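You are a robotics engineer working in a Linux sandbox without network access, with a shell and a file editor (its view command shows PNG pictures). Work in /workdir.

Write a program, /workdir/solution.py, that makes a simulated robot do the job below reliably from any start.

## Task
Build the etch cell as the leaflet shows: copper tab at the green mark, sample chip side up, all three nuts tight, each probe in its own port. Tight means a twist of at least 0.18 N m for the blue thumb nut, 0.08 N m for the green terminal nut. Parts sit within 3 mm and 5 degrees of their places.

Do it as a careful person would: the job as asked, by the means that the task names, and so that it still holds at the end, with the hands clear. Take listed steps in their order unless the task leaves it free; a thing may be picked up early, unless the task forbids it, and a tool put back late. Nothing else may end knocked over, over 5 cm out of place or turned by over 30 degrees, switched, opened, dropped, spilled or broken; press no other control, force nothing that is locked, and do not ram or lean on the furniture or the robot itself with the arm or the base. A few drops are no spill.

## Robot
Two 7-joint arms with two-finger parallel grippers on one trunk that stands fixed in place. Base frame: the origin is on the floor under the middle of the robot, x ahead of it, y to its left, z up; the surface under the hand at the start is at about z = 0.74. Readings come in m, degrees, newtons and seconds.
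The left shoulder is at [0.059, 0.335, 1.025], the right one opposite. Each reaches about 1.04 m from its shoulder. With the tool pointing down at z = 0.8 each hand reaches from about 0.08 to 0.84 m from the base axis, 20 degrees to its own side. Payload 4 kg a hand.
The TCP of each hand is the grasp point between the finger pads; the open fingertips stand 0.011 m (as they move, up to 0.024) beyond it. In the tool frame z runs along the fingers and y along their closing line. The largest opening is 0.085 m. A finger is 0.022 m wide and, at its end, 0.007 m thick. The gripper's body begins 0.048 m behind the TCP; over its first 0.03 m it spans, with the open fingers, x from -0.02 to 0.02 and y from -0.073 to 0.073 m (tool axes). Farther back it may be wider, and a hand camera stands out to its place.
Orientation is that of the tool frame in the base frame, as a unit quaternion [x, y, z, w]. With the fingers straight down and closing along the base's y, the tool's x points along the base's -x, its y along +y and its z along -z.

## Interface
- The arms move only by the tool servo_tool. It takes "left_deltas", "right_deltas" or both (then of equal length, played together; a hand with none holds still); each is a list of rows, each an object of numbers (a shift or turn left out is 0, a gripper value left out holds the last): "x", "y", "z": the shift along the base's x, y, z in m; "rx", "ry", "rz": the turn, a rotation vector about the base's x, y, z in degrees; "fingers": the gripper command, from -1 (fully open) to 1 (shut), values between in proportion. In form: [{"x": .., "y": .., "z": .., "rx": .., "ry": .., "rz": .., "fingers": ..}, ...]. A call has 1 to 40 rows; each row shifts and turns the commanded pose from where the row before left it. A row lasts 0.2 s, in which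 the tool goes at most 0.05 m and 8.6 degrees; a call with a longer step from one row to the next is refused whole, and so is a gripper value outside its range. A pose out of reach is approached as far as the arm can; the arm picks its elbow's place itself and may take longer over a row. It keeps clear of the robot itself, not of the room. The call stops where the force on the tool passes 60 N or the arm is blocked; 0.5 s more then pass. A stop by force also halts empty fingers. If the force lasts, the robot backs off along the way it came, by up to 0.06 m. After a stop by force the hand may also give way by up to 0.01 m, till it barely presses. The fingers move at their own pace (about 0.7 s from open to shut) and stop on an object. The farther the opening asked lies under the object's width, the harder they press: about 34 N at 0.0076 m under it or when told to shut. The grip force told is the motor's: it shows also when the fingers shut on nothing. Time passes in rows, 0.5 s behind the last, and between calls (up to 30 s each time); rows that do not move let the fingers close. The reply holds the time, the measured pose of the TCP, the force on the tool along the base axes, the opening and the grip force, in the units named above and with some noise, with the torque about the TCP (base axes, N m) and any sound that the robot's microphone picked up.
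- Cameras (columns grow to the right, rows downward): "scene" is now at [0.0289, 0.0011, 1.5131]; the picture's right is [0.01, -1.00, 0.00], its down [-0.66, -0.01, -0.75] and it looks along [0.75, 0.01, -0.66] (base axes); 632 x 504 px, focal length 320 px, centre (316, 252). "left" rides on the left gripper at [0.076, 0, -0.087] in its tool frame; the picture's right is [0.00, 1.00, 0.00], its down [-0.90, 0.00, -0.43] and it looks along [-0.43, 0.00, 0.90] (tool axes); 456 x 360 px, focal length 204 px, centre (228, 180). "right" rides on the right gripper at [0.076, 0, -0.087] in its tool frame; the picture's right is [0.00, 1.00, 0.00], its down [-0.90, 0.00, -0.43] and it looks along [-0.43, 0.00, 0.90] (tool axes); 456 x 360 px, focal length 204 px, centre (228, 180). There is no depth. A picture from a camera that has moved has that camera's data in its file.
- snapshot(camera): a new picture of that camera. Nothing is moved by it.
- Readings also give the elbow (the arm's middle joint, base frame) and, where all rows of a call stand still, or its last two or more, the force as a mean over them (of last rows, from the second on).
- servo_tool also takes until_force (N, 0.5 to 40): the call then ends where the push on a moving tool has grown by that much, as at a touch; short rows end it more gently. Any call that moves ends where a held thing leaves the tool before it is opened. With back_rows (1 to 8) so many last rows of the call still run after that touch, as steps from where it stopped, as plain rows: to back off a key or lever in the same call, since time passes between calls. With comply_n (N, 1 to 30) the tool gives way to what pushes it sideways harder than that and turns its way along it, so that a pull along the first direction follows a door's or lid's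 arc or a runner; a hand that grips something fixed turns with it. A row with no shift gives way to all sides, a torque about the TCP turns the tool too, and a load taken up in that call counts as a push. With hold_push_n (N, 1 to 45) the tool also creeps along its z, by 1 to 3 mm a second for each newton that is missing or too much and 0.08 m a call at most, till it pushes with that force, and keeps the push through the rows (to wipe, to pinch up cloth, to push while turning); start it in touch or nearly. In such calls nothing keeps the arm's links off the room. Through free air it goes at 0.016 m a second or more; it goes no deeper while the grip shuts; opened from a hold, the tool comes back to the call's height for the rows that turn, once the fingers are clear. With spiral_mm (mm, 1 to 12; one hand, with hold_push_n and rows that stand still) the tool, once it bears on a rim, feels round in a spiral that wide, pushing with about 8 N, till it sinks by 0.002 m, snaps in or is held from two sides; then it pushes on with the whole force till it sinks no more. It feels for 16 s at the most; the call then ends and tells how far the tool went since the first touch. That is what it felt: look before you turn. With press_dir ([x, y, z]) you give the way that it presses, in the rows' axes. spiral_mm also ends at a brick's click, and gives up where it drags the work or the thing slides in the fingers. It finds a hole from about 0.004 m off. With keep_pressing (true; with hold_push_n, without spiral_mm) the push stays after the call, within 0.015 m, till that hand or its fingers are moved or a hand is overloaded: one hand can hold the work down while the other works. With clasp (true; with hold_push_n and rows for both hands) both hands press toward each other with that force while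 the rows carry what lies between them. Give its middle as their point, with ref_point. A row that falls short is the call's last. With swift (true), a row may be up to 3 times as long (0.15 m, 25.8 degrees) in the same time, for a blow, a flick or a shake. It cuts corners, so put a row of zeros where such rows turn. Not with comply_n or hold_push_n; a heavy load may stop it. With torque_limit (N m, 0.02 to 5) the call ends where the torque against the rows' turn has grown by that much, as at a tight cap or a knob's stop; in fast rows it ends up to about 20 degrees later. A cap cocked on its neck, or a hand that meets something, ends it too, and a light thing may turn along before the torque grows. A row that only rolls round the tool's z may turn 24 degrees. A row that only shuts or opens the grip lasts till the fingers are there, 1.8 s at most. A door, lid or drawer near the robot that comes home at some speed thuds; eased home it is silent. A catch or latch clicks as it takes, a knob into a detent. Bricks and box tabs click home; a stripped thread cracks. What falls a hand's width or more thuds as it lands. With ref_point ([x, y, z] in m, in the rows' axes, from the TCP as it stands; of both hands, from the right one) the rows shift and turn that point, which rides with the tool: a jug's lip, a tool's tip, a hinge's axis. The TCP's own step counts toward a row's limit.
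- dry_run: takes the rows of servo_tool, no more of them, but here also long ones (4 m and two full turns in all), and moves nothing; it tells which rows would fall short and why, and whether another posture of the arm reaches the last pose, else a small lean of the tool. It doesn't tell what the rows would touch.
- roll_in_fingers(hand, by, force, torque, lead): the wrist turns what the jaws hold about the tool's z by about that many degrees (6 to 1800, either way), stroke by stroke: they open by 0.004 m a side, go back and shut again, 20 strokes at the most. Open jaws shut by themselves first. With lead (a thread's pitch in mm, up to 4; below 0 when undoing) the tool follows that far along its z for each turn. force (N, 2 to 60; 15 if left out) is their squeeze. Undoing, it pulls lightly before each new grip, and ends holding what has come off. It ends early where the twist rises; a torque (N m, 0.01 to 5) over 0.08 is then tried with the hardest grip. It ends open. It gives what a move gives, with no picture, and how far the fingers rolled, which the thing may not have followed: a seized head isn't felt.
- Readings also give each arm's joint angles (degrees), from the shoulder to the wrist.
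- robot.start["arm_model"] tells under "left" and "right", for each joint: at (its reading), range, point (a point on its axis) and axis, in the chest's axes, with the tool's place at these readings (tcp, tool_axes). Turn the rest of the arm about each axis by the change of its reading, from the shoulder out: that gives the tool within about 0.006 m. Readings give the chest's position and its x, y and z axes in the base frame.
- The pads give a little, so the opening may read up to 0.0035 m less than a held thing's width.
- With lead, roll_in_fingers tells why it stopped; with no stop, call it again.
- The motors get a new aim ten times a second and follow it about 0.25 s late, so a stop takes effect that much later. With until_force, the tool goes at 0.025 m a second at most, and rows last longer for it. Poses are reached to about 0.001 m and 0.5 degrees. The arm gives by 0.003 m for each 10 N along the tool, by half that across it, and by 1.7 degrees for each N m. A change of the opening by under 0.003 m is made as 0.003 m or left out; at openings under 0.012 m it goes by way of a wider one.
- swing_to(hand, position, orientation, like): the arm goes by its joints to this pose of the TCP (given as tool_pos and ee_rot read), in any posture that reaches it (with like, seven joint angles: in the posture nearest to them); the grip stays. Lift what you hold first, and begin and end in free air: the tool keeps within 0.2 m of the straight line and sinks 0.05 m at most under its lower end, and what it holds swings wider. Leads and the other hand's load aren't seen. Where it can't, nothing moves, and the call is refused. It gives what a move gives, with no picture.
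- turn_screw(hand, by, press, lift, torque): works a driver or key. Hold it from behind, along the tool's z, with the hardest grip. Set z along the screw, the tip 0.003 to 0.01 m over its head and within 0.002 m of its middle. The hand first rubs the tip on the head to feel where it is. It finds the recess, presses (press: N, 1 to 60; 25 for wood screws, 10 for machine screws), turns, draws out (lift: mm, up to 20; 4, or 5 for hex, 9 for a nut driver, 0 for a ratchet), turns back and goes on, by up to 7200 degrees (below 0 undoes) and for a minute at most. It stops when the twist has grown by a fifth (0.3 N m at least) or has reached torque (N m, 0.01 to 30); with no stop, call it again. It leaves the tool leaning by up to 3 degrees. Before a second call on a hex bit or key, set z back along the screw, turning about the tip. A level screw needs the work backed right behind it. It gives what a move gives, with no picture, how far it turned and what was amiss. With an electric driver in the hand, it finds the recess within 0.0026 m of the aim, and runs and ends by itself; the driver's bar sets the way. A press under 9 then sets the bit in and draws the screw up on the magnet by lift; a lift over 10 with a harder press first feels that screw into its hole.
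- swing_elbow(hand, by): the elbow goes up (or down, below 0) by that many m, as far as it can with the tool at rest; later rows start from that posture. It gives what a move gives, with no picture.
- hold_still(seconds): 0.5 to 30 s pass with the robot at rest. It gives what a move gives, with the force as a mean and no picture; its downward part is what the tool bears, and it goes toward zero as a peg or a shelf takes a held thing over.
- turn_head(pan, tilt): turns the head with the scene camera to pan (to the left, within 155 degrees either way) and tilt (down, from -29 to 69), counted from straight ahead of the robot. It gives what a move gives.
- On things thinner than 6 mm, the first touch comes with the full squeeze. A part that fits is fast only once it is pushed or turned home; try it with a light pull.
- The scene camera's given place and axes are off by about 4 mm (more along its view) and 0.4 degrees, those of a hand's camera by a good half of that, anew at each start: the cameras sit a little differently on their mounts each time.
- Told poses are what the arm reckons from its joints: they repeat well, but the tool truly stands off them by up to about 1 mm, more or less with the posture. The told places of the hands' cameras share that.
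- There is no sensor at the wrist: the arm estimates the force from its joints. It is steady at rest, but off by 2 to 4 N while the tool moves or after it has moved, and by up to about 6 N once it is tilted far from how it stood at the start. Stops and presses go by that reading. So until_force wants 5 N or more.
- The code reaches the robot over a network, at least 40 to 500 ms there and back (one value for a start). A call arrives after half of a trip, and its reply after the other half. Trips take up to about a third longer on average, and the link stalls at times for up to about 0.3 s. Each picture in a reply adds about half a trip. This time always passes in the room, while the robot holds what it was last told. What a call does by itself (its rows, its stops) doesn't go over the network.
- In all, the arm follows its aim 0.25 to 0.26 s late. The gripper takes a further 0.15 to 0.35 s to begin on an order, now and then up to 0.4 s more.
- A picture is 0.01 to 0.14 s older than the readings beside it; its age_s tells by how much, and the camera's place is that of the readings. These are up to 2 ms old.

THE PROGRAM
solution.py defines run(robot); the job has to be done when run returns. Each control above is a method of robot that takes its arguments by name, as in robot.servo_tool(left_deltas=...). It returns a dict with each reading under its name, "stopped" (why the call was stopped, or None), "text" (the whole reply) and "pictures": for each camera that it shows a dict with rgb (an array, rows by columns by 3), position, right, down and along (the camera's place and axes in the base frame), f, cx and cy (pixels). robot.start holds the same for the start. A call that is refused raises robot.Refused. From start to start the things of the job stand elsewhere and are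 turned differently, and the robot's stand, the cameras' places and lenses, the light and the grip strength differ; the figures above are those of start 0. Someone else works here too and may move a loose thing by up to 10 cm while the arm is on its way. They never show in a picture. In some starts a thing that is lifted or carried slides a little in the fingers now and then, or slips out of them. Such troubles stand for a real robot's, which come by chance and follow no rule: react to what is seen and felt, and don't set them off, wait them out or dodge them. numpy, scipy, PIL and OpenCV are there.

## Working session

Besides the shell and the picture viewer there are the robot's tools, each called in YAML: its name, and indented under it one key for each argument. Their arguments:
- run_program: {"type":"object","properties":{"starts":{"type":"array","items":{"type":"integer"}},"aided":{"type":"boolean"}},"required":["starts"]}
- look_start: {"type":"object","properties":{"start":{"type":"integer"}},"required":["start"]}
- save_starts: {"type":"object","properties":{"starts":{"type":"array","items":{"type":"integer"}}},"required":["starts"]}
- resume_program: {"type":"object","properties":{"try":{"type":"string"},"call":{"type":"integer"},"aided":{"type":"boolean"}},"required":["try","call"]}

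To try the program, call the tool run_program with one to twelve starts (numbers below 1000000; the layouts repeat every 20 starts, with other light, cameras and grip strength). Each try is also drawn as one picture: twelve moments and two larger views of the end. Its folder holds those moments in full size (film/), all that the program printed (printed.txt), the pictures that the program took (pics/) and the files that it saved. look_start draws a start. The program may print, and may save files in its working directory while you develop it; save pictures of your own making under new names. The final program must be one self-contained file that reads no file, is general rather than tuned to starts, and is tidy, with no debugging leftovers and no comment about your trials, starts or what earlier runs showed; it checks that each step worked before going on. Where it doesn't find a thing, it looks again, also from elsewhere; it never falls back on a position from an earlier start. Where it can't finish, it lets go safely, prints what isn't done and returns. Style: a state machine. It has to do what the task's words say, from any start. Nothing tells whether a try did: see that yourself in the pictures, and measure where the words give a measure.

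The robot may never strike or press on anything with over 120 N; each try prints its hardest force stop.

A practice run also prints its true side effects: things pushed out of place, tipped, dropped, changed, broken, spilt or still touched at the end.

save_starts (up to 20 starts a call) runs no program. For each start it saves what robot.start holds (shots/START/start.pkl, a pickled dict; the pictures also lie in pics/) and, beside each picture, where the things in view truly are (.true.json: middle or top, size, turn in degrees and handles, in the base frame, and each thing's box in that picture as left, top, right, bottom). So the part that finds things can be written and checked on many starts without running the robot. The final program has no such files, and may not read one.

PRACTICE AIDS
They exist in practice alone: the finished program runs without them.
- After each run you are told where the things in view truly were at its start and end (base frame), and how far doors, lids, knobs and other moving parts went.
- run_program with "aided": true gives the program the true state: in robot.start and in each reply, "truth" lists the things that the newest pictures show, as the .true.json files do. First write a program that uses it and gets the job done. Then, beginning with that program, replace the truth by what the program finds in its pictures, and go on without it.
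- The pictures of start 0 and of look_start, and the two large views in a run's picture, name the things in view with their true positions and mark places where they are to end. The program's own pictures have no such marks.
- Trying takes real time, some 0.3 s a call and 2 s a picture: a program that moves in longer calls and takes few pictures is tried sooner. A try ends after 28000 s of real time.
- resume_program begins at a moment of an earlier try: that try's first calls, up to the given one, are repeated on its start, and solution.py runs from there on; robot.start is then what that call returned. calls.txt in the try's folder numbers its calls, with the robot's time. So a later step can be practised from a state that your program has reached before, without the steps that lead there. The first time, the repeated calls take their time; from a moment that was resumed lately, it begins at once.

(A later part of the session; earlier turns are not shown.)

```bash
cd /workdir; sed -n 330,600p src/b_vision.py
```

```text
# ---------------------------------------------------------------------------------------------

def patches(view, colour):
    """The middle and the area of each patch of a colour."""
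    _, _, stats, middles = cv2.connectedComponentsWithStats(view.mask(colour))
    return [(middle, area) for middle, area in zip(middles[1:], stats[1:, cv2.CC_STAT_AREA]) if area >= 8]


def cover(pixels, corners, swell, blur):
    """How much of each pixel the convex hull of the corners covers, in a blurred picture."""
    hull = cv2.convexHull(np.float32(corners))[:, 0]
    outward = (np.roll(hull, -1, axis=0) - hull)[:, ::-1] * np.float32((1, -1))
    outward /= np.maximum(norm(outward, axis=1, keepdims=True), 1e-6)
    distance = (outward @ pixels.T - np.sum(outward * hull, axis=1, keepdims=True)).max(axis=0)
    return 0.5 - 0.5 * np.tanh((distance - np.float32(swell)) / np.float32(blur))


class Window:
    """The pixels on and round a part, and the background that they would show without it."""

    def __init__(self, kind, pose, view, blur, others):
        self.view, self.blur = view, np.hypot(1.2 * blur, 1.1)
        eye = carry(inv(pose), view.eye)[2]
        self.shapes = []        # the walls and faces as convex shapes, the farthest first
        for diameter, bottom, top in kind.drums_toward(eye):
            middle = carry(pose, [(0, 0, (bottom + top) / 2)])
            if top < kind.high and screened(view.eye, middle, others, 0)[0]:
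                continue
            face = top if 2 * eye > bottom + top else bottom
            self.shapes += [np.vstack([circle(diameter / 2, z) for z in (bottom, top)]), circle(diameter / 2, face)]
            bore = circle(kind.bore / 2, face)
        if kind.bore:
            self.shapes.append(bore)

        part = np.zeros(view.free.shape, np.uint8)
        for shape in self.shapes:
            cv2.fillConvexPoly(part, cv2.convexHull(np.int32(np.round(view.project(carry(pose, shape))))), 1)
        left, top, width, height = cv2.boundingRect(part)
        left, top = max(left - 16, 0), max(top - 16, 0)
        area = np.s_[top:top + height + 32, left:left + width + 32]
        rgb, free, part = view.rgb[area], view.free[area], part[area]
        part = part | (grown(part, 6) & view.mask(kind.colour)[area])
        outside = free * (1 - grown(part, 2))
        background = sum(share * cv2.GaussianBlur(np.dstack([rgb * outside[..., None], outside]), (0, 0), reach)
                         for share, reach in ((1, 1), (1e-3, 6)))
        background = background[..., :3] / np.maximum(background[..., 3:], 1e-12)
        change = cv2.GaussianBlur((rgb - background) * (free * grown(part, 2))[..., None], (0, 0), blur)
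        use = grown(part, int(1.5 + blur)) * free > 0
        if blur > 1.5:
            use[::2] = use[:, ::2] = False
        self.pixels = np.float32(np.argwhere(use)[:, ::-1] + (left, top))
        self.background = cv2.GaussianBlur(background, (0, 0), blur)[use]
        self.colours = self.background + change[use]

    def misses(self, pose, swell):
        """The picture less the drawn part, whose shapes get the colours and shading that suit best."""
        slope = (self.pixels - self.pixels.mean(axis=0)).T / 20
        open_share, layers = 1.0, []
        for index, shape in reversed(list(enumerate(self.shapes))):
            share = open_share * cover(self.pixels, self.view.project(carry(pose, shape)), swell, self.blur)
            layers += [share] if index % 2 else [share, *(share * slope)]
            open_share = open_share - share
        layers = np.array(layers)
        own = self.colours - open_share[:, None] * self.background
        return own - layers.T @ np.linalg.solve(layers @ layers.T + 0.01 * np.eye(len(layers)), layers @ own)

    def explained(self, pose, swell):
        left, whole = (np.minimum(norm(change, axis=1), 60) ** 2
                       for change in (self.misses(pose, swell), self.colours - self.background))
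        return 1 - left.sum() / (whole + 1).sum()


def grown(mask, by):
    return cv2.dilate(mask, cv2.getStructuringElement(cv2.MORPH_ELLIPSE, (2 * by + 1,) * 2))


def round_match(kind, pose, views):
    """The share of the part's coloured drum that has its colour."""
    points = carry(pose, np.vstack([circle(0.36 * kind.width, z) for z in (kind.high - 1, kind.high)]))
    matches = np.concatenate([kind.colour.paled(0.4).match(view.colours(points)) for view in views])
    return float(matches.mean()) if len(matches) >= 10 else 0.0


def nudged(kind, pose, by):
    """The pose of a round part, shifted and turned about its middle in its own axes."""
    return pose @ frame(kind.middle * UP) @ frame(by[:3], by[3:6]) @ frame(-kind.middle * UP)


def fit_round(kind, guess, views, sigma, others=()):
    """Fits the pose to the pictures. sigma tells how well the guess is known, in the part's own axes."""
    x = np.zeros(7)     # the last unknown is how much the lens widens or narrows the shapes
    for blur in (2.5, 1.6, 0.7, 0.7):
        windows = [Window(kind, nudged(kind, guess, x), view, blur, others) for view in views]
        windows = [window for window in windows if len(window.pixels) > 25]
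        if not windows:
            return Fit(guess, 0.0)
        x = solve(lambda v: np.concatenate([w.misses(nudged(kind, guess, v), v[6]).ravel() for w in windows]) / (20 * blur),
                  x, np.zeros(7), (*sigma, 0.2), trust=0.06 * blur ** 3)
    pose = nudged(kind, guess, x)
    explained = np.mean([window.explained(pose, x[6]) for window in windows])
    return Fit(pose, float(explained) * min(1.0, round_match(kind, pose, views) / 0.4))


class Patch:
    """The pixels on and round a part, and how much of each has the part's colour."""

    def __init__(self, kind, pose, view, blur):
        self.kind, self.view, self.blur = kind, view, np.hypot(1.2 * blur, 0.8)
        middle = middle_of(kind, pose)
        reach = min(0.8 * np.hypot(kind.width, kind.high - kind.low) * view.scale(middle) + 2 * blur, 60)
        steps = np.arange(-reach, reach, max(1.0, 0.7 * blur))
        pixels = np.dstack(np.meshgrid(steps, steps)).reshape(-1, 2)
        pixels = np.float32(pixels[norm(pixels, axis=1) < reach] + view.project(middle))
        mask = cv2.GaussianBlur(np.float32(view.mask(kind.colour.paled(0.6))), (0, 0), blur)
        seen = view.shows(pixels)
        self.pixels, self.shares = pixels[seen], sample(mask, pixels[None])[0][seen]

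    def misses(self, pose, swell):
        """The part drawn at this pose less the picture. Its narrow drums and its bore are not coloured."""
        kind, drawn = self.kind, 0.0
        eye = carry(inv(pose), self.view.eye)[2]

        def covered(points, grow):
            return cover(self.pixels, self.view.project(carry(pose, points)), grow, self.blur)

        for diameter, bottom, top in kind.drums_toward(eye):
            coloured = diameter > 0.9 * kind.width
            rims = np.vstack([circle(diameter / 2, z) for z in (bottom, top)])
            drawn += (coloured - drawn) * covered(rims, swell if coloured else -swell)
        if kind.bore and not 0 < eye < kind.height:
            drawn *= 1 - 0.6 * covered(circle(kind.bore / 2, kind.height if eye > 0 else 0), -swell)
        return drawn - self.shares


def fit_patch(kind, guess, views, sigma):
    """Fits the pose to the part's colour alone, which shadows and shiny steel don't mislead."""
    x = np.zeros(7)
    for blur in (2.5, 1.5, 0.8, 0.8):
        patches = [Patch(kind, nudged(kind, guess, x), view, blur) for view in views]
        patches = [patch for patch in patches if len(patch.pixels) > 25]
        if not patches:
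            return Fit(guess, 0.0)

        def misses(v):
            return np.concatenate([patch.misses(nudged(kind, guess, v), v[6]) for patch in patches])

        x = solve(lambda v: misses(v) / 0.2, x, np.zeros(7), (*sigma, 0.3), trust=0.3)
    return Fit(nudged(kind, guess, x), 1 - 1.3 * np.sum(misses(x) ** 2) / sum(np.sum(p.shares ** 2) + 1 for p in patches))


def centred_at(kind, point, tilt=0.0, way=0.0):
    """The pose of a round part with its middle at the point, tilted toward a bearing."""
    return level(point, way) @ frame(turn=(0, tilt, 0)) @ frame(-kind.middle * UP)


def best_of(fits):
    return max(fits, key=lambda fit: fit.quality)


def confirmed(kind, fit, views):
    """The fit, with its quality lowered unless the part's colour fills its shape."""
    return Fit(fit.pose, min(fit.quality, 0.25 + fit_patch(kind, fit.pose, views, (1, 1, 1, 0, 0, 0)).quality))


def fit_standing(kind, point, views, others):
    """Fits a round part that stands upright or leans on something."""
    upright = fit_round(kind, centred_at(kind, point), views, (8, 8, 8, 0, 0, 0), others)
    point = middle_of(kind, upright.pose) if upright.quality > 0.5 else point
    leaning = best_of(fit_round(kind, centred_at(kind, point, 20, way), views, (4, 4, 4, 20, 20, 0), others)
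                      for way in range(0, 360, 90))
    fit = leaning if 12 < tilt_of(leaning.pose) < 50 and leaning.quality > upright.quality + 0.012 else upright
    return confirmed(kind, fit, views)


def shaft_contrast(pose, views):
    """How much the shaft of a probe that lies at this pose stands out from both of its sides."""
    line, side = carry(pose, np.outer(np.linspace(4, 38, 12), UP)), 5 * np.cross(pose[:3, 2], UP)
    left, shaft, right = (np.vstack([sample(view.rgb, view.project(line + k * side)[None])[0] for view in views]) for k in (-1, 0, 1))
    return np.median(np.minimum(norm(shaft - left, axis=1), norm(shaft - right, axis=1)))


def fit_fallen(kind, point, views):
    """Fits a nut or a probe that lies on its side, or a nut that stands on its head."""
    poses = [centred_at(kind, point, 90, way) for way in range(0, 360, 45)] + [centred_at(kind, point, 180)] * (kind in NUTS)
    fit = best_of(fit_patch(kind, pose, views, (8, 8, 8, 25, 3, 0)) for pose in poses)
    if kind in PROBES:      # its head looks the same either way round
        fit.pose = max((nudged(kind, fit.pose, (0, 0, 0, way + off, 0, 0)) for way in (0, 180) for off in (0, -2, 2, -4, 4)),
                       key=lambda pose: shaft_contrast(pose, views))
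        fit.quality *= min(1.0, shaft_contrast(fit.pose, views) / 20)
    return fit


def fit_any_way_up(kind, point, views, others=()):
    if kind in PROBES:
        return fit_fallen(kind, point, views)
    standing = fit_standing(kind, point, views, others)
    sure = standing.quality > 0.85 and underside(kind, standing.pose) > TABLE_Z - 2.5
    return standing if sure or kind not in NUTS else best_of([standing, fit_fallen(kind, point, views)])


def round_candidates(kind, views, z):
    """Points near height z where the views show a patch of the part's colour and size, the surest first."""
    sightings = []
    for view in views:
        for pixel, area in patches(view, kind.colour):
            point = view.on_plane(pixel, z)
            size = area / (kind.width * max(kind.width, kind.high - kind.low) * view.scale(point) ** 2)
            if in_workspace(point) and 0.2 < size < 2.2:
                sightings.append(point)
    points = []
    while sightings:
        group = max(([p for p in sightings if norm(p - seed) < 13] for seed in sightings), key=len)
        points.append(np.mean(group, axis=0))
        sightings = [p for p in sightings if norm(p - points[-1]) > 14]
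    return points


def hidden_share(eye, point, others):
    """How much of the point's surroundings other things hide from the eye."""
    return screened(eye, point + circle(10, 4, 12), others, -1).mean()


def nearest_views(views, point, others):
    """Up to three of the views that show the point and its surroundings, the nearest first."""
    showing = [view for view in views if view.shows(view.project(point + circle(12, 0, 8))).all()]
    shares = [hidden_share(view.eye, point, others) for view in showing]
    clear = [view for view, share in zip(showing, shares) if share < min(shares) + 0.3]
    return sorted(clear, key=lambda view: norm(view.eye - point))[:3]


# ---------------------------------------------------------------------------------------------
# Calibrating a hand camera
# ---------------------------------------------------------------------------------------------

def pad_edges(view, span):
    """The outlines of the wide open finger pads, matched in the picture."""
    samples = []
    for side in (-1, 1):
        y, z = side * WIDEST / 2, 10.05
        samples += [((-10.2, y, z - back), (0, -side, 0), (0, 0, 1)) for back in np.linspace(5, 20, 5)]
        samples += [((x, y, z), (0, -side, 0), (1, 0, 0)) for x in np.linspace(-7, 7, 5)]
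        samples += [((9.3, y + side * out, z), (1, 0, 0), (0, 1, 0)) for out in (2, 3, 4, 5)]
    local, outward, along = np.array(samples, float).transpose(1, 0, 2)
    axes = view.tool[:3, :3].T
    pixels, across = image_normals(view, carry(view.tool, local), outward @ axes, along @ axes)
    offset, clear = view.trace(pixels, across, span, Colour(value=(-1, 0.4)))
    found = pixels + offset[:, None] * across
    use = clear & (sample(view.rgb, (found + 3 * across)[None])[0].max(axis=1) > 100)
    return Edges(view, local[use], found[use], across[use], np.full(use.sum(), 0.15 * span), len(local))


def calibrate(views, base):
    """Finds the views' mount error from the finger pads and from the base seen from several sides."""
    mount = views[0].mount
    x = np.zeros(6)
    for span in (9, 6, 4, 3, 2, 2):
        pads = [pad_edges(view, span) for view in views]
        pose = base @ level(x[:3], x[5])
        edges = [slab_edges(BASE, pose, view, span) for view in views]

        def residuals(v):
            moved = base @ level(v[:3], v[5])
            return np.concatenate([e.misses(moved, v[6:]) / e.noise for e in edges]
                                  + [e.misses(e.view.tool, v[6:]) / e.noise for e in pads])

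        result = solve(residuals, np.append(x, mount), np.zeros(12), (20, 20, 3, 0, 0, 5, 3, 3, 3, 0.3, 0.3, 0.3), 4)
        x, mount[:] = result[:6], result[6:]
    pose = base @ level(x[:3], x[5])
    close = sum(np.sum(np.abs(e.misses(pose)) < 0.7 + e.noise) for e in edges)
    return Fit(pose, close / max(sum(e.sought for e in edges), 1))
```

```bash
cd /workdir; cat src/c_arm.py src/d_plan.py
```

```text
# ---------------------------------------------------------------------------------------------
# Moving the arms
# ---------------------------------------------------------------------------------------------

class Trouble(Exception):
    """A step did not work out."""


class Link:
    """The robot's controls and its newest readings."""

    def __init__(self, robot):
        self.robot = robot
        self.readings = dict(robot.start)

    def call(self, control, **arguments):
        try:
            reply = getattr(self.robot, control)(**arguments)
        except self.robot.Refused as refusal:
            raise Trouble(f"{control} was refused: {refusal}") from refusal
        self.readings.update(reply)
        return reply


WRIST_BACK = 309.5      # from the TCP to the middle of the wrist
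REACH = 724.0           # from the shoulder to the wrist, with the elbow still a little bent
POSTURES = {"left": [0, 45, -45, 70, 35, 75, 50], "right": [-20, 40, -60, 90, 35, 70, 50]}


def rows_between(poses):
    return [dict(zip(("x", "y", "z", "rx", "ry", "rz"),
                     map(float, (*(end[:3, 3] - start[:3, 3]) / 1000, *turn_between(start, end)))))
            for start, end in zip(poses, poses[1:])]


def fingers_row(opening):
    return {"fingers": float(np.clip(1 - 2 * opening / WIDEST, -1, 1))}


class Hand:
    def __init__(self, link, name):
        self.link, self.name = link, name
        self.side = 1 if name == "left" else -1
        shoulder = np.dot(link.readings["arm_model"][name]["point"][1], link.readings["chest axes"])
        self.shoulder = 1000 * (shoulder + link.readings["chest position"])
        self.mount = np.zeros(6)    # the error of its camera's told place
        self.height_error = 0.0     # and of its own told height
        self.calibrated = False
        self.aim = None             # where it was last sent
        self.parked = False

    def reading(self, what):
        return self.link.readings[f"{self.name}_{what}"]

    @property
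    def pose(self):
        return frame(1000 * np.array(self.reading("tool_pos")) - self.height_error * UP,
                     Rotation.from_quat(self.reading("ee_rot")).as_rotvec(degrees=True))

    @property
    def opening(self):
        return 1000 * self.reading("opening")

    def holds(self, width):
        return width - 5 < self.opening < width + 3

    def look(self):
        """Lets the arm settle and takes a picture."""
        self.link.call("hold_still", seconds=0.5)
        picture = self.link.call("snapshot", camera=self.name)["pictures"][self.name]
        return View(picture, self.pose[:3, 3], self.mount, self.opening)

    # Where the arm can go

    def arm(self, pose):
        """From the shoulder to the wrist."""
        return pose[:3, 3] - WRIST_BACK * pose[:3, 2] - self.shoulder

    def attitude(self, pose):
        """The tool's lean as a rotation vector, and its roll: 0 with the camera toward the shoulder."""
        lean = turn_onto(-UP, pose[:3, 2])
        yaw = bearing(-(frame(turn=-lean) @ pose)[:3, 0])
        return lean, (self.side * (yaw - bearing(self.arm(pose))) + 32) % 360 - 32

    def upright(self, position, roll=90.0):
        return tool_pose(position, bearing(position - self.shoulder) + self.side * roll)

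    def within_reach(self, pose):
        """The pose, drawn toward the shoulder at its height as far as need be."""
        arm = self.arm(pose)
        excess = norm(arm[:2]) - np.sqrt(max((REACH + 4) ** 2 - arm[2] ** 2, 0))
        return shifted(pose, -max(excess, 0) * heading(bearing(arm)))

    def facing(self, point, distance, roll):
        """The tool pointing down at the point from this far, and leaning outward if the arm is short of it."""
        pose = self.upright(point + distance * UP, roll) @ frame((10, 0, 0))
        lean = np.degrees(min(apart(pose, self.within_reach(pose)) / (distance + WRIST_BACK), 0.3))
        return self.within_reach(turned(pose, lean * np.cross(heading(bearing(point - self.shoulder)), UP), point))

    def path(self, start, goal, step):
        """Poses from start to goal, eased at both ends, that don't turn the last joint through its stop."""
        def place(pose):
            lean, roll = self.attitude(pose)
            return np.array([*pose[:3, 3], *lean, bearing(self.arm(pose)) + self.side * roll])

        first, change = place(start), place(goal) - place(start)
        count = int(1.5 * max(norm(change[:3]) / step, (norm(change[3:6]) + abs(change[6])) / 8)) + 2
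        shares = np.linspace(0, 1, count + 1)[1:]
        places = first + np.outer(shares ** 2 * (3 - 2 * shares), change)
        return [self.within_reach(frame(p[:3], p[3:6]) @ tool_pose((0, 0, 0), p[6])) for p in places]

    def can_follow(self, poses):
        """Asks the robot whether the arm gets through these poses, one after the other."""
        route = [self.pose]
        for pose in poses:
            route += self.path(route[-1], pose, 1000)[::-6][::-1]
        reply = self.link.call("dry_run", **{f"{self.name}_deltas": rows_between(route)[:40]})
        return f"{self.name} hand would fall short" not in reply

    # Moves

    def origin(self):
        """Where the next move counts from. The arm settles with some scatter, so a small error is only partly made up for."""
        pose = self.pose
        if self.aim is None or norm((self.aim - pose)[:3, 3]) > 2.5:
            return pose
        return between(pose, self.aim, 0.6)

    def follow(self, route, **options):
        """Goes through these poses, a row for each; returns why it was stopped, if it was."""
        rows, self.aim, self.parked = rows_between(route), None, False
        for first in range(0, len(rows), 40):
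            stopped = self.link.call("servo_tool", **{f"{self.name}_deltas": rows[first:first + 40]}, **options)["stopped"]
            if stopped:
                return stopped
        self.aim = route[-1]
        return None

    def move(self, *goals, step=45.0):
        """Goes through free air by way of these poses."""
        route = [self.origin()]
        for goal in goals:
            route += self.path(route[-1], goal, step)
        stopped = self.follow(route)
        if stopped or norm(self.pose[:3, 3] - route[-1][:3, 3]) > 5:
            raise Trouble(f"the {self.name} hand did not get where it was sent: {stopped or 'it fell short'}")

    def travel(self, goal, height, step=45.0):
        """Goes up till the TCP is at least this high, across, and down to the goal."""
        start = self.pose
        corners = [at_height(pose, height) for pose in (start, goal) if pose[2, 3] < height - 3]
        self.move(*corners, goal, step=step)

    def feel(self, goal, step, force=7.0):
        """Goes straight to the goal in short steps; returns whether it got there without a touch."""
        start = self.origin()
        count = int(max(norm((goal - start)[:3, 3]) / step, norm(turn_between(start, goal)) / 2)) + 1
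        return not self.follow([between(start, goal, share) for share in np.linspace(0, 1, count + 1)], until_force=force)

    def set_fingers(self, opening):
        self.link.call("servo_tool", **{f"{self.name}_deltas": [fingers_row(opening)]})

    def stroke(self, start, by, width, thread):
        """Takes a nut anew at start and turns it by a few degrees; returns whether it ran freely."""
        back = [between(self.origin(), start, share) for share in (0, 0.3, 0.7, 1)]
        rows = [fingers_row(width + 6), *rows_between(back), fingers_row(width - 1.5)]
        self.aim = None if self.link.call("servo_tool", **{f"{self.name}_deltas": rows})["stopped"] else start
        end = raised(turned(start, -by * UP, start[:3, 3]), -thread.pitch * by / 360)
        return self.aim is not None and not self.follow([between(start, end, share) for share in (0, 0.2, 0.5, 0.8, 1)],
                                                        torque_limit=thread.twist)

    def screw(self, by, thread):
        """Turns a nut down by so many degrees at most; returns how far it went, and whether it became tight."""
        self.aim = None
        reply = self.link.call("roll_in_fingers", hand=self.name, by=by, lead=thread.pitch, torque=thread.twist)
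        tight = "torque asked for" in (reply["stopped"] or "")
        if reply["stopped"] and not tight:
            raise Trouble(f"the screwing was stopped: {reply['stopped']}")
        return reply["fingers rolled"], tight

    def spiral(self):
        """Feels round for the hole that the held part has just missed, and lets the part down into it."""
        self.aim = None
        self.link.call("servo_tool", **{f"{self.name}_deltas": [{}] * 3}, hold_push_n=5, spiral_mm=4, press_dir=[0, 0, -1])

    def park(self):
        """Goes out of the other hand's way; if it can, by the joints and into the arm's usual posture."""
        if self.parked:
            return
        pose = tool_pose((420, self.side * 520, 980), self.side * 90)
        try:
            self.link.call("swing_to", hand=self.name, position=(pose[:3, 3] / 1000).tolist(),
                           orientation=Rotation.from_matrix(pose[:3, :3]).as_quat().tolist(), like=POSTURES[self.name])
            self.aim = None
        except Trouble:
            self.move(pose)
        self.parked = True


# ---------------------------------------------------------------------------------------------
# Choosing a grasp
# ---------------------------------------------------------------------------------------------

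FINGER_GAP = 5.0        # on each side of a part, with the fingers open round it
TIP_GAP = 1.1           # between the fingertips and what a part lies on
LIFT = 55.0


def room_among(things, points, padding):
    """The smallest gap between the points and the things, each taken as a column that stands on the table."""
    if np.any(points[:, 2] - padding < TABLE_Z + 0.5):
        return 0.0
    room = 20.0
    for thing in things:
        hull = carry(thing.pose, thing.kind.hull())
        near = np.all((points > (*hull.min(axis=0)[:2] - 30, 0)) & (points < hull.max(axis=0) + 30), axis=1)
        if not near.any():
            continue
        if isinstance(thing.kind, Round):
            middle = hull.mean(axis=0)
            gaps = norm((points[near] - middle)[:, :2], axis=1) - norm((hull - middle)[:, :2], axis=1).max()
            columns = [(gaps, points[near, 2] - hull[:, 2].max())]
        else:
            x, y, z = carry(inv(thing.pose), points[near]).T
            columns = [(np.hypot((abs(x - box.x) - box.length / 2).clip(0), (abs(y - box.y) - box.width / 2).clip(0)),
                        z - box.top) for box in thing.kind.boxes]
        for gaps, heights in columns:
            room = np.min((gaps - padding[near])[heights - padding[near] < 0.5], initial=room)
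    return room


def hand_room(things, tool, width):
    """The room that the hand has there, with the fingers shut on this width or open round it."""
    return min(room_among(things, carry(tool, points), padding)
               for points, padding in (hand_points(width + 2 * FINGER_GAP), tip_points(width)))


@dataclass
class Plan:
    hand: Hand
    grip: np.ndarray    # the tool's pose in the part's frame
    start: np.ndarray   # the part's pose as it is taken
    goal: np.ndarray    # and as it is let go


@dataclass(eq=False)
class Target:
    """Where a part may be put."""
    poses: list
    entry: float = 0.0
    lowest_tips: float = TIP_GAP    # over the part's lowest point
    along_axis: bool = False        # whether the tool has to be in line with the part


def stances(hand, poses, grip, lift):
    """Those of the part's poses at which the arm can hold it by this grip, each with a cost, the best first."""
    result = []
    for pose in poses:
        tool = pose @ grip
        if tool[2, 2] > -0.33:
            continue
        lean, roll = hand.attitude(tool)
        reach = norm(hand.arm(raised(tool, lift)))
        outward = -tool[:3, 2] @ heading(bearing(hand.arm(tool)))
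        if 300 < reach < REACH and 20 < roll < 270 and outward < 0.5:
            result.append((norm(lean) / 10 + (abs(roll - 110) / 70) ** 2 + max(reach - 695, 0) / 10 + 4 * max(outward, 0), pose))
    return sorted(result, key=lambda stance: stance[0])


def grip_band(kind):
    """The middle and the half height of the band of the part's side that the fingers may take."""
    low, high = (kind.low, kind.high) if isinstance(kind, Round) else (kind.boxes[0].bottom, kind.boxes[0].top)
    half = min(high - low, 20) / 2
    return high - half, half


def grips(kind, target):
    """Grips that have the edge of the fingertips at the middle of the band, each with a cost."""
    middle, _ = grip_band(kind)
    if isinstance(kind, Round):
        sites, pitches = [(0, 0)], (0,) if target.along_axis else range(-180, 180, 5)
    else:
        sites = product((-27, 27) if kind is COPPER else (-24, -12, 0, 12, 24), (0, 180))
        pitches = np.arange(-25, 25.1, 2.5)
    for (x, yaw), pitch in product(sites, pitches):
        yield abs(x) / 10, tool_pose((x, 0, middle), yaw, pitch) @ frame((0, 0, -fingertip(kind.width)))


def deepest(kind, pose, grip, lowest_tips):
    """How much deeper the grip can be before the fingertips come too near to what the part rests on."""
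    tool = pose @ grip
    tips = carry(tool, [(x, 0, fingertip(kind.width)) for x in (-PAD_HALF, PAD_HALF)])
    return (tips[:, 2].min() - underside(kind, pose) - lowest_tips) / -tool[2, 2]


def overlap(kind, grip):
    """Over what height the pads bear on the part's side."""
    middle, half = grip_band(kind)
    tips = carry(grip, (0, 0, fingertip(kind.width)))
    xs = (0,) if isinstance(kind, Round) else tips[0] + np.linspace(-9, 9, 7)
    x, _, z = carry(inv(grip), [(x, 0, middle + z) for x in xs for z in np.linspace(-half, half, 81)]).T
    return 2 * half * np.mean((abs(x) < PAD_HALF - 1.5) & (z < fingertip(kind.width)))


def roomiest(options, grip, kind, things):
    """The cheapest of the stances in which the hand has room, with its cost."""
    best = (np.inf, None)
    for cost, pose in options:
        if cost >= best[0]:
            break
        room = hand_room(things, pose @ grip, kind.width)
        if isinstance(kind, Slab):
            points, padding = hand_points(kind.width + 2 * FINGER_GAP)
            room = min(room, 2 * room_among([Thing(kind, pose)], carry(pose @ grip, points), padding))
        if room > 1.5:
            best = min(best, (cost + 0.6 * max(8 - room, 0), pose), key=lambda stance: stance[0])
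    return best


def plan_moves(thing, target, hands, obstacles):
    """Ways for one hand to take the thing to the target, the best first."""
    kind = thing.kind
    starts = [thing.pose] if isinstance(kind, Slab) else spun(thing.pose)
    shifts = (0,) if isinstance(kind, Slab) or target.along_axis else (0, -3, 3, -6, 6)
    options = []
    for hand, (grip_cost, shallow) in product(hands, list(grips(kind, target))):
        picks = stances(hand, starts, shallow, LIFT)
        places = picks and stances(hand, target.poses, shallow, target.entry + 15)
        for shift in shifts if places else ():
            grip = shallow @ frame((shift, 0, 0))
            depth = min(grip_band(kind)[1], deepest(kind, picks[0][1], grip, TIP_GAP),
                        deepest(kind, places[0][1], grip, target.lowest_tips))
            for less in (0, 2, 4):
                deep = grip @ frame((0, 0, depth - less))
                bearing_height = overlap(kind, deep)
                if bearing_height > 1.9:
                    cost = grip_cost + abs(shift) / 3 + less / 2 + 20 / bearing_height
                    options.append((cost + picks[0][0] + places[0][0], cost, hand, deep, picks, places))
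    found = []
    for bound, cost, hand, grip, picks, places in sorted(options, key=lambda option: option[0]):
        while found and found[0][0] <= bound:
            yield found.pop(0)[1]
        pick_cost, start = roomiest(picks, grip, kind, obstacles)
        place_cost, goal = roomiest(places if start is not None else (), grip, kind, obstacles)
        if goal is not None:
            found.append((cost + pick_cost + place_cost, Plan(hand, grip, start, goal)))
            found.sort(key=lambda entry: entry[0])
    yield from (plan for _, plan in found)


def spun(pose):
    """The poses in which a round part looks the same."""
    return [pose @ level((0, 0, 0), yaw) for yaw in range(0, 360, 15)]


def free_spot(base, obstacles, radius):
    """A place on the bare table in front of the base, for both hands."""
    def merit(spot):
        ring = np.vstack([circle(r, TABLE_Z + 1) for r in np.arange(0, radius + 1, 15)]) + (*spot, 0)
        return 20 * room_among(obstacles, ring, np.zeros(len(ring))) - norm(spot - base[:2, 3]) - abs(spot[1]) / 2

    return max((np.array(spot, float) for spot in product(range(330, 500, 20), range(-180, 181, 30))), key=merit)
```

```bash
cd /workdir; cat src/e_world.py; cat dev/tail.py; cat dev/mock.py
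```

```text
# ---------------------------------------------------------------------------------------------
# What is where
# ---------------------------------------------------------------------------------------------

# The quality from which a fit is believed. Standing probes show only their heads, and the black one little contrast.
GOOD_SLAB, GOOD_ROUND, GOOD_PROBE, GOOD_BLACK_PROBE = 0.72, 0.8, 0.65, 0.35


def believed(kind, fit, expected=False):
    """Whether the fit is good enough; less will do where the part was expected."""
    good = GOOD_ROUND if isinstance(kind, Round) else GOOD_SLAB
    if kind in PROBES and tilt_of(fit.pose) < 45:
        good = GOOD_BLACK_PROBE if kind is BLACK_PROBE else GOOD_PROBE
    return fit.quality > good * (0.75 if expected else 1) and underside(kind, fit.pose) > TABLE_Z - 6


def inside(point, thing):
    """Whether the point lies well within the thing's outline, and well under its top."""
    x, y, z = carry(inv(thing.pose), point)
    return any(min(box.length / 2 - abs(x - box.x), box.width / 2 - abs(y - box.y), box.top - z) > 7 for box in thing.kind.boxes)


class World:
    def __init__(self):
        self.base, self.plate_tray, self.cell_tray = Thing(BASE), Thing(PLATE_TRAY), Thing(CELL_TRAY)
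        self.parts = [Thing(step.kind) for step in STEPS]

    def things(self, but=None):
        """All things whose places are known."""
        things = [self.base, self.plate_tray, self.cell_tray, Thing(LEAFLET, self.cell_tray.pose), *self.parts]
        return [thing for thing in things if thing.pose is not None and thing is not but]

    def screens(self, but=None):
        """The things that can hide others."""
        return [thing for thing in self.things(but) if thing.kind is not LEAFLET]

    def top(self, but=None):
        return max((carry(thing.pose, thing.kind.hull())[:, 2].max() for thing in self.screens(but)), default=TABLE_Z)

    def host(self, step):
        return next(thing for thing in (self.base, *self.parts) if thing.kind is step.host)

    def seat(self, step, like=None):
        """Where the step's part belongs; of the ways round that it may lie, the one nearest to a given pose."""
        seat = self.host(step).pose @ frame(step.seat)
        if like is None:
            return seat
        if isinstance(step.kind, Round):
            return level(seat[:3, 3], yaw_of(like))
        return max((seat @ level((0, 0, 0), turn) for turn in step.kind.turns), key=lambda pose: pose[:3, 0] @ like[:3, 0])

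    def move_base(self, pose):
        for thing in self.parts:
            if thing.seated:
                thing.pose = pose @ inv(self.base.pose) @ thing.pose
        self.base.pose = pose

    # Searching pictures

    def find_base(self, views):
        """Finds the base anywhere, and tells its ends apart by the green mark."""
        fits = [fit_edges(BASE, pose, views, (10, 10, 3, 0, 0, 5)) for pose in slab_candidates(BASE, views, TABLE_Z)]
        mark = np.array(list(product(np.linspace(-15, 15, 7), (-72, -70), (20,))))
        for fit in sorted(fits, key=lambda f: -f.quality):
            for pose in (fit.pose, fit.pose @ level((0, 0, 0), 180)):
                green = np.concatenate([GREEN.match(view.colours(carry(pose, mark))) for view in views])
                if fit.quality > 0.55 and green.sum() > max(5, 0.3 * len(green)):
                    self.move_base(pose)
                    return True
        return False

    def find_trays(self, views):
        """Finds the trays on either side of the base; their fittings stand at the far end."""
        for pose in reversed(slab_candidates(CELL_TRAY, views, TABLE_Z)):
            tray = self.plate_tray if pose[1, 3] > self.base.pose[1, 3] else self.cell_tray
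            fit = fit_edges(tray.kind, pose if pose[0, 1] > 0 else pose @ level((0, 0, 0), 180), views, (10, 10, 0, 0, 0, 5))
            if fit.quality > 0.5:
                tray.pose = fit.pose

    def find_all(self, views):
        """Finds the trays and the loose parts. A probe that wasn't seen is first sought in a free slot of the rack."""
        self.find_trays(views)
        loose = [thing for thing in self.parts if not thing.seated]
        for thing in loose:
            thing.pose = None
        for thing in sorted(loose, key=lambda thing: (isinstance(thing.kind, Round), thing.kind is not BODY)):
            (self.find_in_rack if thing.kind in PROBES else self.find)(thing, views)
        for thing in loose:
            if thing.kind in PROBES and thing.pose is None:
                thing.pose = next((slot for slot in self.slots() if not self.taken(thing.kind, slot)), None)

    def slots(self):
        if self.cell_tray.pose is None:
            return []
        return [self.cell_tray.pose @ frame((x, RACK.y, RACK.top - 44)) for x in RACK_X]

    def find(self, thing, views):
        """Looks for a loose part anywhere in the pictures; returns whether it was found."""
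        kind, thing.pose = thing.kind, None
        if isinstance(kind, Slab):
            fits = [self.fit(thing, guess, views) for guess in slab_candidates(kind, views, TABLE_Z + 12)]
            return self.accept(thing, sorted(fits, key=lambda fit: -fit.quality))
        if kind in PROBES and self.find_in_rack(thing, views):
            return True
        guesses = (centred_at(kind, point) for z in (755, 790) for point in round_candidates(kind, views, z))
        return self.accept(thing, (self.fit(thing, guess, views) for guess in guesses if not self.taken(kind, guess)))

    def find_in_rack(self, thing, views):
        fits = [self.fit_in_slot(thing, slot, views) for slot in self.slots()]
        return self.accept(thing, sorted(fits, key=lambda fit: -fit.quality))

    def accept(self, thing, fits):
        """Gives the thing the pose of the first fit that can be believed; returns whether there was one."""
        thing.pose = next((fit.pose for fit in fits if believed(thing.kind, fit) and in_workspace(fit.pose[:3, 3])
                           and not self.taken(thing.kind, fit.pose)), None)
        return thing.pose is not None

    def taken(self, kind, pose):
        """Whether a part at this pose would be inside something, or where another part of its sort is."""
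        point = middle_of(kind, pose)
        return any(inside(point, thing) for thing in self.things() if isinstance(thing.kind, Slab)) or any(
            isinstance(other.kind, type(kind)) and norm(middle_of(other.kind, other.pose) - point) < 11
            for other in self.parts if other.pose is not None)

    def fit(self, thing, guess, views):
        """Fits a loose part that is within a centimetre of the guess."""
        kind, others = thing.kind, self.screens(but=thing)
        if isinstance(kind, Slab):
            others = [other for other in others if other.kind is BODY]
            flat = fit_edges(kind, level(guess[:3, 3], yaw_of(guess)), views, (10, 10, 8, 0, 0, 5), others=others)
            fit = best_of(fit_edges(kind, pose, views, (10, 10, 8, 4, 4, 5), others=others) for pose in (guess, flat.pose))
            fit = fit if fit.quality > flat.quality + 0.02 or tilt_of(fit.pose) < 5 else flat
            return Fit(self.rested(kind, fit.pose), fit.quality)
        point = middle_of(kind, guess)
        for slot in self.slots() if kind in PROBES else ():
            if norm((slot[:3, 3] - point)[:2]) < 40 and believed(kind, fit := self.fit_in_slot(thing, slot, views)):
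                return fit
        views = nearest_views(views, point, others)
        fit = fit_any_way_up(kind, point, views, others) if views else Fit(guess, 0.0)
        return Fit(self.rested(kind, fit.pose), fit.quality)

    def fit_in_slot(self, thing, slot, views):
        kind, others = thing.kind, [other for other in self.screens() if other.kind not in PROBES]
        views = nearest_views(views, middle_of(kind, slot), others)
        return confirmed(kind, fit_round(kind, slot, views, (3, 3, 0, 0, 0, 0), others), views)

    @staticmethod
    def rested(kind, pose):
        """The pose, set level on the table, a tray's floor or its rails if it is all but there."""
        axis = pose[:3, 2]
        for way, slack in ((UP, 1.5), (-UP, 8), (heading(bearing(axis)), 12)):
            turn = turn_onto(axis, way)
            if norm(turn) < slack:
                pose = turned(pose, turn, middle_of(kind, pose))
                gap = min((TABLE_Z + floor - underside(kind, pose) for floor in (0, TRAY_FLOOR, RAIL_TOP)), key=abs)
                return raised(pose, gap) if abs(gap) < 3 else pose
        return pose

    # Following the cell

    def sight_cell(self, view, carried=()):
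        """Measures the base anew, with what is on it; returns whether it was seen."""
        guess, others = at_height(self.base.pose, TABLE_Z), [*self.screens(but=self.base), *carried]
        fit = max((fit_edges(BASE, guess, [view], (3, 3, 0.3, 0, 0, 1), spans, others) for spans in (NARROW, WIDE)),
                  key=lambda fit: fit.quality)
        if believed(BASE, fit):
            self.move_base(fit.pose)
        return believed(BASE, fit)

    def sight_host(self, step, view, carried):
        """Measures where the part that guides this step lies within its play."""
        host = self.host(step)
        if host is not self.base:
            fit = fit_edges(host.kind, host.pose, [view], (0.4, 0.4, 0, 0, 0, 0.3), NARROW,
                            [*self.screens(but=host), *carried])
            if believed(host.kind, fit):
                host.pose = fit.pose

    def sight_seated(self, step, thing, views):
        """Whether the part is seen in the step's seat. If so, it takes on the seat's axes, whichever way round it lies."""
        kind, seat, others = thing.kind, self.seat(step), self.screens(but=thing)
        if isinstance(kind, Slab):
            fit = fit_edges(kind, seat, views, (1, 1, 3, 1, 2, 1), others=[t for t in others if t.kind in PROBES])
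        else:
            fit = fit_edges(FILLED_WINDOW if kind is CHIP else kind, seat, views, (1, 1, 3, 3, 3, 0), (4, *NARROW), others)
        if not believed(kind, fit, expected=True) or norm((fit.pose - seat)[:3, 3]) > 3 or tilt_of(fit.pose) > 5:
            return False
        thing.pose, thing.seated = at_height(level(fit.pose[:3, 3], yaw_of(fit.pose)), seat[2, 3]), True
        return True


# ======================================= DEV ONLY ============================================
import os as _os, pickle as _pk, json as _js, time as _tm, traceback as _tb, sys as _sys, io as _io
_CFG = _js.load(open('/workdir/dev/cfg.json'))
_LOG = None
_N = [0]; _LAST = ['left']
def _P(*a):
    print(*a, file=_LOG, flush=True)
def _ps(T):
    return 'None' if T is None else '[%.1f %.1f %.1f y%.1f t%.1f]' % (*T[:3, 3], yaw_of(T), tilt_of(T))
def _d(a, b):
    d = inv(a) @ b
    return '(%.2f %.2f %.2f | %.1f %.1f %.1f)' % (*d[:3, 3], *turn_between(np.eye(4), d))
_print = print
def print(*a, **k):
    if 'file' in k: return _print(*a, **k)
    _P('PRINT', *a)
    _print('#%d' % _N[0], *a)

_call = Link.call
def _logged_call(self, control, **kw):
    t = _tm.time()
    try:
        r = _call(self, control, **kw)
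    except Trouble as e:
        _P('  REFUSED', control, e); raise
    if control != 'dry_run' or _CFG.get('count_dry', True): _N[0] += 1
    h = kw.get('hand') or kw.get('camera') or ('left' if 'left_deltas' in kw else 'right')
    R = self.readings
    if control == 'snapshot':
        p = dict(r['pictures'][h]); cv2.imwrite('views/%03d.png' % _N[0], p.pop('rgb')[..., ::-1])
        _pk.dump((p, 1000 * np.array(R[h + '_tool_pos']) - _HE.get(h, 0) * UP, h, 1000 * R[h + '_opening']), open('views/%03d.pkl' % _N[0], 'wb'))
    elif control == 'hold_still' and kw['seconds'] == 0.5:
        h = _LAST[0]; _P('  #%d hold %s F %s' % (_N[0], np.round(np.array(R[h + '_tool_pos']) * 1000, 1).tolist(), R.get(h + '_mean force')))
    elif control == 'dry_run':
        _P('  #%d dry %s' % (_N[0], r['text'][:200]))
    else:
        rows = kw.get(h + '_deltas', []); _LAST[0] = h
        extra = {k: v for k, v in kw.items() if 'deltas' not in k and k not in ('hand', 'position', 'orientation', 'like')}
        _P('  #%d t%.0f %s %s n%d %s pos %s F %s open %.1f gf %.0f j %s %s' % (_N[0], R['time_s'], control[:5], h[0], len(rows), extra or '', np.round(np.array(R[h + '_tool_pos']) * 1000, 1).tolist(), R[h + '_contact_force'], 1000 * R[h + '_opening'], R[h + '_grasp_force'], [int(v) for v in R[h + '_joint angles']], 'STOP ' + r['stopped'][:110] if r['stopped'] else '') + (' yaw %.0f tq %s' % (yaw_of(frame(turn=Rotation.from_quat(R[h + '_ee_rot']).as_rotvec(degrees=True)) @ DOWN), R[h + '_wrist_torque'][2]) if 'torque_limit' in kw or control == 'roll_in_fingers' else ''))
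        known = ('time_s', 'left', 'right', 'chest', 'head', 'stopped')
        rest = [l for l in r['text'].split('\n') if not l.startswith(known)]
        if rest: _P('     ', ' | '.join(rest)[:400])
    return r
Link.call = _logged_call

_look = Hand.look
def _logged_look(self):
    _HE[self.name] = self.height_error
    v = _look(self); v.n = _N[0]; v.opening = self.opening
    _META[v.n] = (self.name, v.opening)
    return v
Hand.look = _logged_look
_META = {}; _FITS = []; _HE = {}
_DEPTH = [0]
def _wrap_fit(f, name):
    def g(kind, guess, views, *a, **k):
        _DEPTH[0] += 1
        try: fit = f(kind, guess, views, *a, **k)
        finally: _DEPTH[0] -= 1
        if not _DEPTH[0]:
            ns = [v.n for v in views]
            G = guess if np.ndim(guess) == 2 else centred_at(kind, guess)
            _P('    %s %s %s q%.2f %s d%s' % (name, kind.name, ns, fit.quality, _ps(fit.pose), _d(G, fit.pose)))
            _FITS.append((name, kind.name, ns, G, fit.pose, fit.quality))
        return fit
    return g
fit_edges = _wrap_fit(fit_edges, 'edge'); fit_round = _wrap_fit(fit_round, 'round'); fit_any_way_up = _wrap_fit(fit_any_way_up, 'any'); fit_patch = _wrap_fit(fit_patch, 'patch')
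_cal = calibrate
def calibrate(views, base):
    f = _cal(views, base); _P('    calibrate', np.round(views[0].mount, 2), _ps(f.pose), 'q%.2f' % f.quality); return f

if _CFG.get('troubles'): MOST_TROUBLES = _CFG['troubles']
if _CFG.get('lenient'):
    _check = Job.check
    def _lenient(self):
        try: return _check(self)
        except Trouble as e:
            if 'not seen in its seat' not in str(e): raise
            print('LENIENT', self.step.kind.name, e)
            self.thing.pose, self.thing.seated = self.world.seat(self.step), True; self.done[self.step] = self.thing
            return State.NEXT_STEP
    Job.check = _lenient
_KINDS = {k.name: k for k in [BASE, PLATE_TRAY, CELL_TRAY, LEAFLET] + [s.kind for s in STEPS]}
class _Pickler(_pk.Pickler):
    def persistent_id(self, o):
        if isinstance(o, (Slab, Round)): return ('kind', o.name)
        if isinstance(o, Step): return ('step', STEPS.index(o))
        if isinstance(o, State): return ('state', o.name)
        if isinstance(o, Link): return ('link',)
        if isinstance(o, type) and o in (Job, Hand, World, Thing, Plan, Target): return ('cls', o.__name__)
        if isinstance(o, View): return ('view', o.n, o.mount)
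def _save(job, name):
    with open(name, 'wb') as f: _Pickler(f).dump(job)
def _view(folder, n, mount):
    p, tcp, name, opening = _pk.load(open('%s/views/%03d.pkl' % (folder, n), 'rb'))
    p['rgb'] = cv2.imread('%s/views/%03d.png' % (folder, n))[..., ::-1]
    v = View(p, tcp, mount, opening); v.n = n
    return v
def _load(name, link):
    class U(_pk.Unpickler):
        def persistent_load(self, i):
            if i[0] == 'view':
                try: return _view(_os.path.dirname(_os.path.dirname(name)), i[1], i[2])
                except Exception: return None
            return {'kind': lambda: _KINDS[i[1]], 'step': lambda: STEPS[i[1]], 'state': lambda: State[i[1]], 'link': lambda: link, 'cls': lambda: globals()[i[1]]}[i[0]]()
    job = U(open(name, 'rb')).load()
    job.views = [v for v in job.views if v is not None]
    return job

def run(robot):
    global _LOG
    _LOG = open('log.txt', 'w'); _os.makedirs('states', exist_ok=True); _os.makedirs('views', exist_ok=True)
    t0 = _tm.time(); _prev = None
    if _CFG.get('resume'):
        link = Link(robot); job = _load(_CFG['resume'], link)
        link.readings = {**_pk.load(open(_CFG['resume'] + '.r', 'rb')), **link.readings}
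        _N[0] = int(_os.path.basename(_CFG['resume']).split('_')[0])
    else:
        job = Job(robot)
    if _CFG.get('patch'): globals()['job'] = job; exec(open(_CFG['patch']).read(), globals())
    try:
        while job.state is not State.DONE:
            name = 'states/%04d_%s' % (_N[0], job.state.name)
            _save(job, name); _pk.dump({k: v for k, v in job.link.readings.items() if k not in ('pictures', 'truth')}, open(name + '.r', 'wb'))
            _pk.dump(dict(meta=_META, fits=_FITS, mounts={h.name: h.mount for h in job.hands}), open('meta.pkl', 'wb'))
            _P('== %s %s call %d real %.0f' % (job.state.name, job.step.kind.name, _N[0], _tm.time() - t0))
            if job.state is State.PICK:
                p = job.plan; _P('    plan', p.hand.name, 'seat' if job.to_seat else 'spot', 'grip', _d(np.eye(4) @ DOWN, p.grip), 'take', _ps(p.start @ p.grip @ DOWN), 'leave', _ps(p.goal @ p.grip @ DOWN))
            if job.state is State.NEXT_STEP and _prev is State.SURVEY:
                for t in job.world.things(): _P('    found', t.kind.name, _ps(t.pose))
                miss = [t.kind.name for t in job.world.parts if t.pose is None]
                if miss: _print('not found in survey', miss)
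            if _CFG.get('stop') and job.state.name == _CFG['stop'][0] and len(job.done) >= _CFG['stop'][1]: break
            _prev = job.state; job.state = job.advance()
    except Exception:
        _P(_tb.format_exc()); _print(_tb.format_exc()[-700:])
    _pk.dump(dict(meta=_META, fits=_FITS, mounts={h.name: h.mount for h in job.hands}), open('meta.pkl', 'wb'))
    _print('steps done', len(job.done), 'calls', _N[0], 'real %.0f' % (_tm.time() - t0), 'cpu %.0f' % _tm.process_time(), 'MB', __import__('resource').getrusage(0).ru_maxrss // 1024)
import os,glob,sys,json,time
os.environ['OMP_NUM_THREADS']='1'
import __main__
src=''.join(open(f).read() for f in sorted(glob.glob('/workdir/src/*.py')))+open('/workdir/dev/tail.py').read()
open('/workdir/dev/cell_all.py','w').write(src)
G=__main__.__dict__
exec(compile(src,'/workdir/dev/cell_all.py','exec'),G)
G['_LOG']=open('/dev/null','w')
import pickle,numpy as np
np.set_printoptions(precision=2,suppress=True,linewidth=200)
def loadjob(path):
    path=[f for f in glob.glob('/workdir/runs/'+path) if not f.endswith('.r')][0]
    class R: start=pickle.load(open(path+'.r','rb'))
    link=G['Link'](R); job=G['_load'](path,link)
    G['Hand'].can_follow=lambda s,p:True
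    return job
G['loadjob']=loadjob
```

```bash
cd /workdir/dev; cat crop.py; cat lg.sh; grep -n "PRINT" ../runs/021_start4{0,3,4,5,8,9}/log.txt | cut -c1-160 | head -80
```

```text
# crop.py BATCH cols half scale start:n[:kindprefix][n]... : crops round the fitted part; magenta = model, yellow = traced edges; 'n' suffix = bare
from core import *
B=sys.argv[1]; half=int(sys.argv[3]); sc=float(sys.argv[4]); ims=[]; lab=[]
for a in sys.argv[5:]:
    bare=a.endswith('!'); p=a.rstrip('!').split(':'); run='%s_start%s'%(B,p[0]); n=int(p[1]); M=meta(run); v=getview(run,n,M)
    fs=[f for f in M['fits'] if n in f[2] and (f[1].startswith(p[2]) if len(p)>2 else f[1]!='base')]
    if fs and len(p)==2: fs=[f for f in fs if f[1]==fs[0][1]]
    if fs: k=KINDS[fs[-1][1]]; P=fs[-1][4]; c=v.project(middle_of(k,P)); q=fs[-1][5]
    else: k=None; c=v.project(carry(v.tool,(0,0,28))); q=0
    e=k and not bare and (slab_edges if isinstance(k,Slab) else round_edges)(k,P,v,2)
    v.rgb=np.float32(v.raw); im=overlay(v,[(k,P)] if e else [],sc)
    if e:
        for u in (e.pixels+.5)*sc-.5: cv2.circle(im,tuple(np.int32(np.round(u))),1,(255,255,0),-1)
    h=int(half*sc); im=cv2.copyMakeBorder(im,h,h,h,h,0); x,y=np.int32(np.clip(c,0,(455,359))*sc)
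    ims.append(im[y:y+2*h,x:x+2*h]); lab.append('%s q%.2f'%(a,q))
sheet(ims,int(sys.argv[2]),'/workdir/pics/a.png',1,True,lab)
#!/bin/bash
# lg.sh RUN from_call to_call : part of the log
f=$(ls -d /workdir/runs/$1* | head -1)/log.txt
awk -v a=$2 -v b=${3:-99999} '{ if (match($0,/^  #[0-9]+/)) n=substr($1,2)+0; if (n>=a && n<=b) print }' $f | grep -v " hold " | sed "s/{'until_force': \([0-9]*\)[.0]*}/u\1/; s/servo //; s/, /,/g; s/ j \[[^]]*\]//; s/the force on the tool changed by as much as was asked.*/force/" | cut -c1-${4:-170}
../runs/021_start40/log.txt:1088:PRINT yellow probe: it does not sit in the fingers as it should
../runs/021_start40/log.txt:1123:PRINT yellow probe: it does not sit in the fingers as it should
../runs/021_start40/log.txt:1158:PRINT yellow probe: it does not sit in the fingers as it should
../runs/021_start40/log.txt:1277:PRINT yellow probe: it does not sit in the fingers as it should
../runs/021_start40/log.txt:1312:PRINT yellow probe: it does not sit in the fingers as it should
../runs/021_start40/log.txt:1381:PRINT yellow probe: it does not sit in the fingers as it should
../runs/021_start40/log.txt:1389:PRINT Not done: yellow probe, black probe, blue probe, red probe.
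../runs/021_start43/log.txt:448:PRINT orange ring: it is no longer where it was seen
../runs/021_start43/log.txt:462:PRINT orange ring: looking for it
../runs/021_start43/log.txt:1157:PRINT black probe: it does not sit in the fingers as it should
../runs/021_start43/log.txt:1375:PRINT The etch cell is built.
../runs/021_start44/log.txt:225:PRINT beige sample plate: looking for it
../runs/021_start44/log.txt:1147:PRINT black probe: it does not sit in the fingers as it should
../runs/021_start44/log.txt:1182:PRINT black probe: it does not sit in the fingers as it should
../runs/021_start44/log.txt:1217:PRINT black probe: it does not sit in the fingers as it should
../runs/021_start44/log.txt:1328:PRINT black probe: it does not sit in the fingers as it should
../runs/021_start44/log.txt:1363:PRINT black probe: it does not sit in the fingers as it should
../runs/021_start44/log.txt:1398:PRINT black probe: it does not sit in the fingers as it should
../runs/021_start44/log.txt:1407:PRINT Not done: black probe, blue probe, red probe.
../runs/021_start45/log.txt:471:PRINT orange ring: the right hand did not get where it was sent: stopped in row 17 (right hand): the held thing left the tool; t
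../runs/021_start45/log.txt:482:PRINT orange ring: looking for it
../runs/021_start45/log.txt:743:PRINT blue thumb nut: servo_tool was refused: row 3 steps farther than a row can; nothing moved
../runs/021_start45/log.txt:1223:PRINT black probe: it does not sit in the fingers as it should
../runs/021_start45/log.txt:1258:PRINT black probe: it does not sit in the fingers as it should
../runs/021_start45/log.txt:1293:PRINT black probe: it does not sit in the fingers as it should
../runs/021_start45/log.txt:1404:PRINT black probe: it does not sit in the fingers as it should
../runs/021_start45/log.txt:1438:PRINT black probe: it does not sit in the fingers as it should
../runs/021_start45/log.txt:1473:PRINT black probe: it does not sit in the fingers as it should
../runs/021_start45/log.txt:1482:PRINT Not done: black probe, blue probe, red probe.
../runs/021_start48/log.txt:472:PRINT orange ring: it is no longer where it was seen
../runs/021_start48/log.txt:486:PRINT orange ring: looking for it
../runs/021_start48/log.txt:540:PRINT orange ring: looking for it
../runs/021_start48/log.txt:1152:PRINT yellow probe: it does not sit in the fingers as it should
../runs/021_start48/log.txt:1187:PRINT yellow probe: it does not sit in the fingers as it should
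../runs/021_start48/log.txt:1222:PRINT yellow probe: it does not sit in the fingers as it should
../runs/021_start48/log.txt:1341:PRINT yellow probe: it does not sit in the fingers as it should
../runs/021_start48/log.txt:1376:PRINT yellow probe: it does not sit in the fingers as it should
../runs/021_start48/log.txt:1411:PRINT yellow probe: it does not sit in the fingers as it should
../runs/021_start48/log.txt:1420:PRINT Not done: yellow probe, black probe, blue probe, red probe.
../runs/021_start49/log.txt:250:PRINT beige sample plate: the left hand did not get where it was sent: stopped in row 6 (left hand): the held thing left the too
../runs/021_start49/log.txt:447:PRINT white cell body: the right hand did not get where it was sent: stopped in row 7 (right hand): the held thing left the tool
../runs/021_start49/log.txt:578:PRINT orange ring: the right hand did not get where it was sent: stopped in row 19 (right hand): the held thing left the tool; t
../runs/021_start49/log.txt:589:PRINT orange ring: looking for it
../runs/021_start49/log.txt:812:PRINT green terminal nut: the left hand did not get where it was sent: stopped in row 16 (left hand): the held thing left the to
../runs/021_start49/log.txt:824:PRINT green terminal nut: looking for it
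../runs/021_start49/log.txt:1166:PRINT yellow probe: it does not sit in the fingers as it should
../runs/021_start49/log.txt:1201:PRINT yellow probe: it does not sit in the fingers as it should
../runs/021_start49/log.txt:1419:PRINT red probe: it does not sit in the fingers as it should
../runs/021_start49/log.txt:1525:PRINT The etch cell is built.
```

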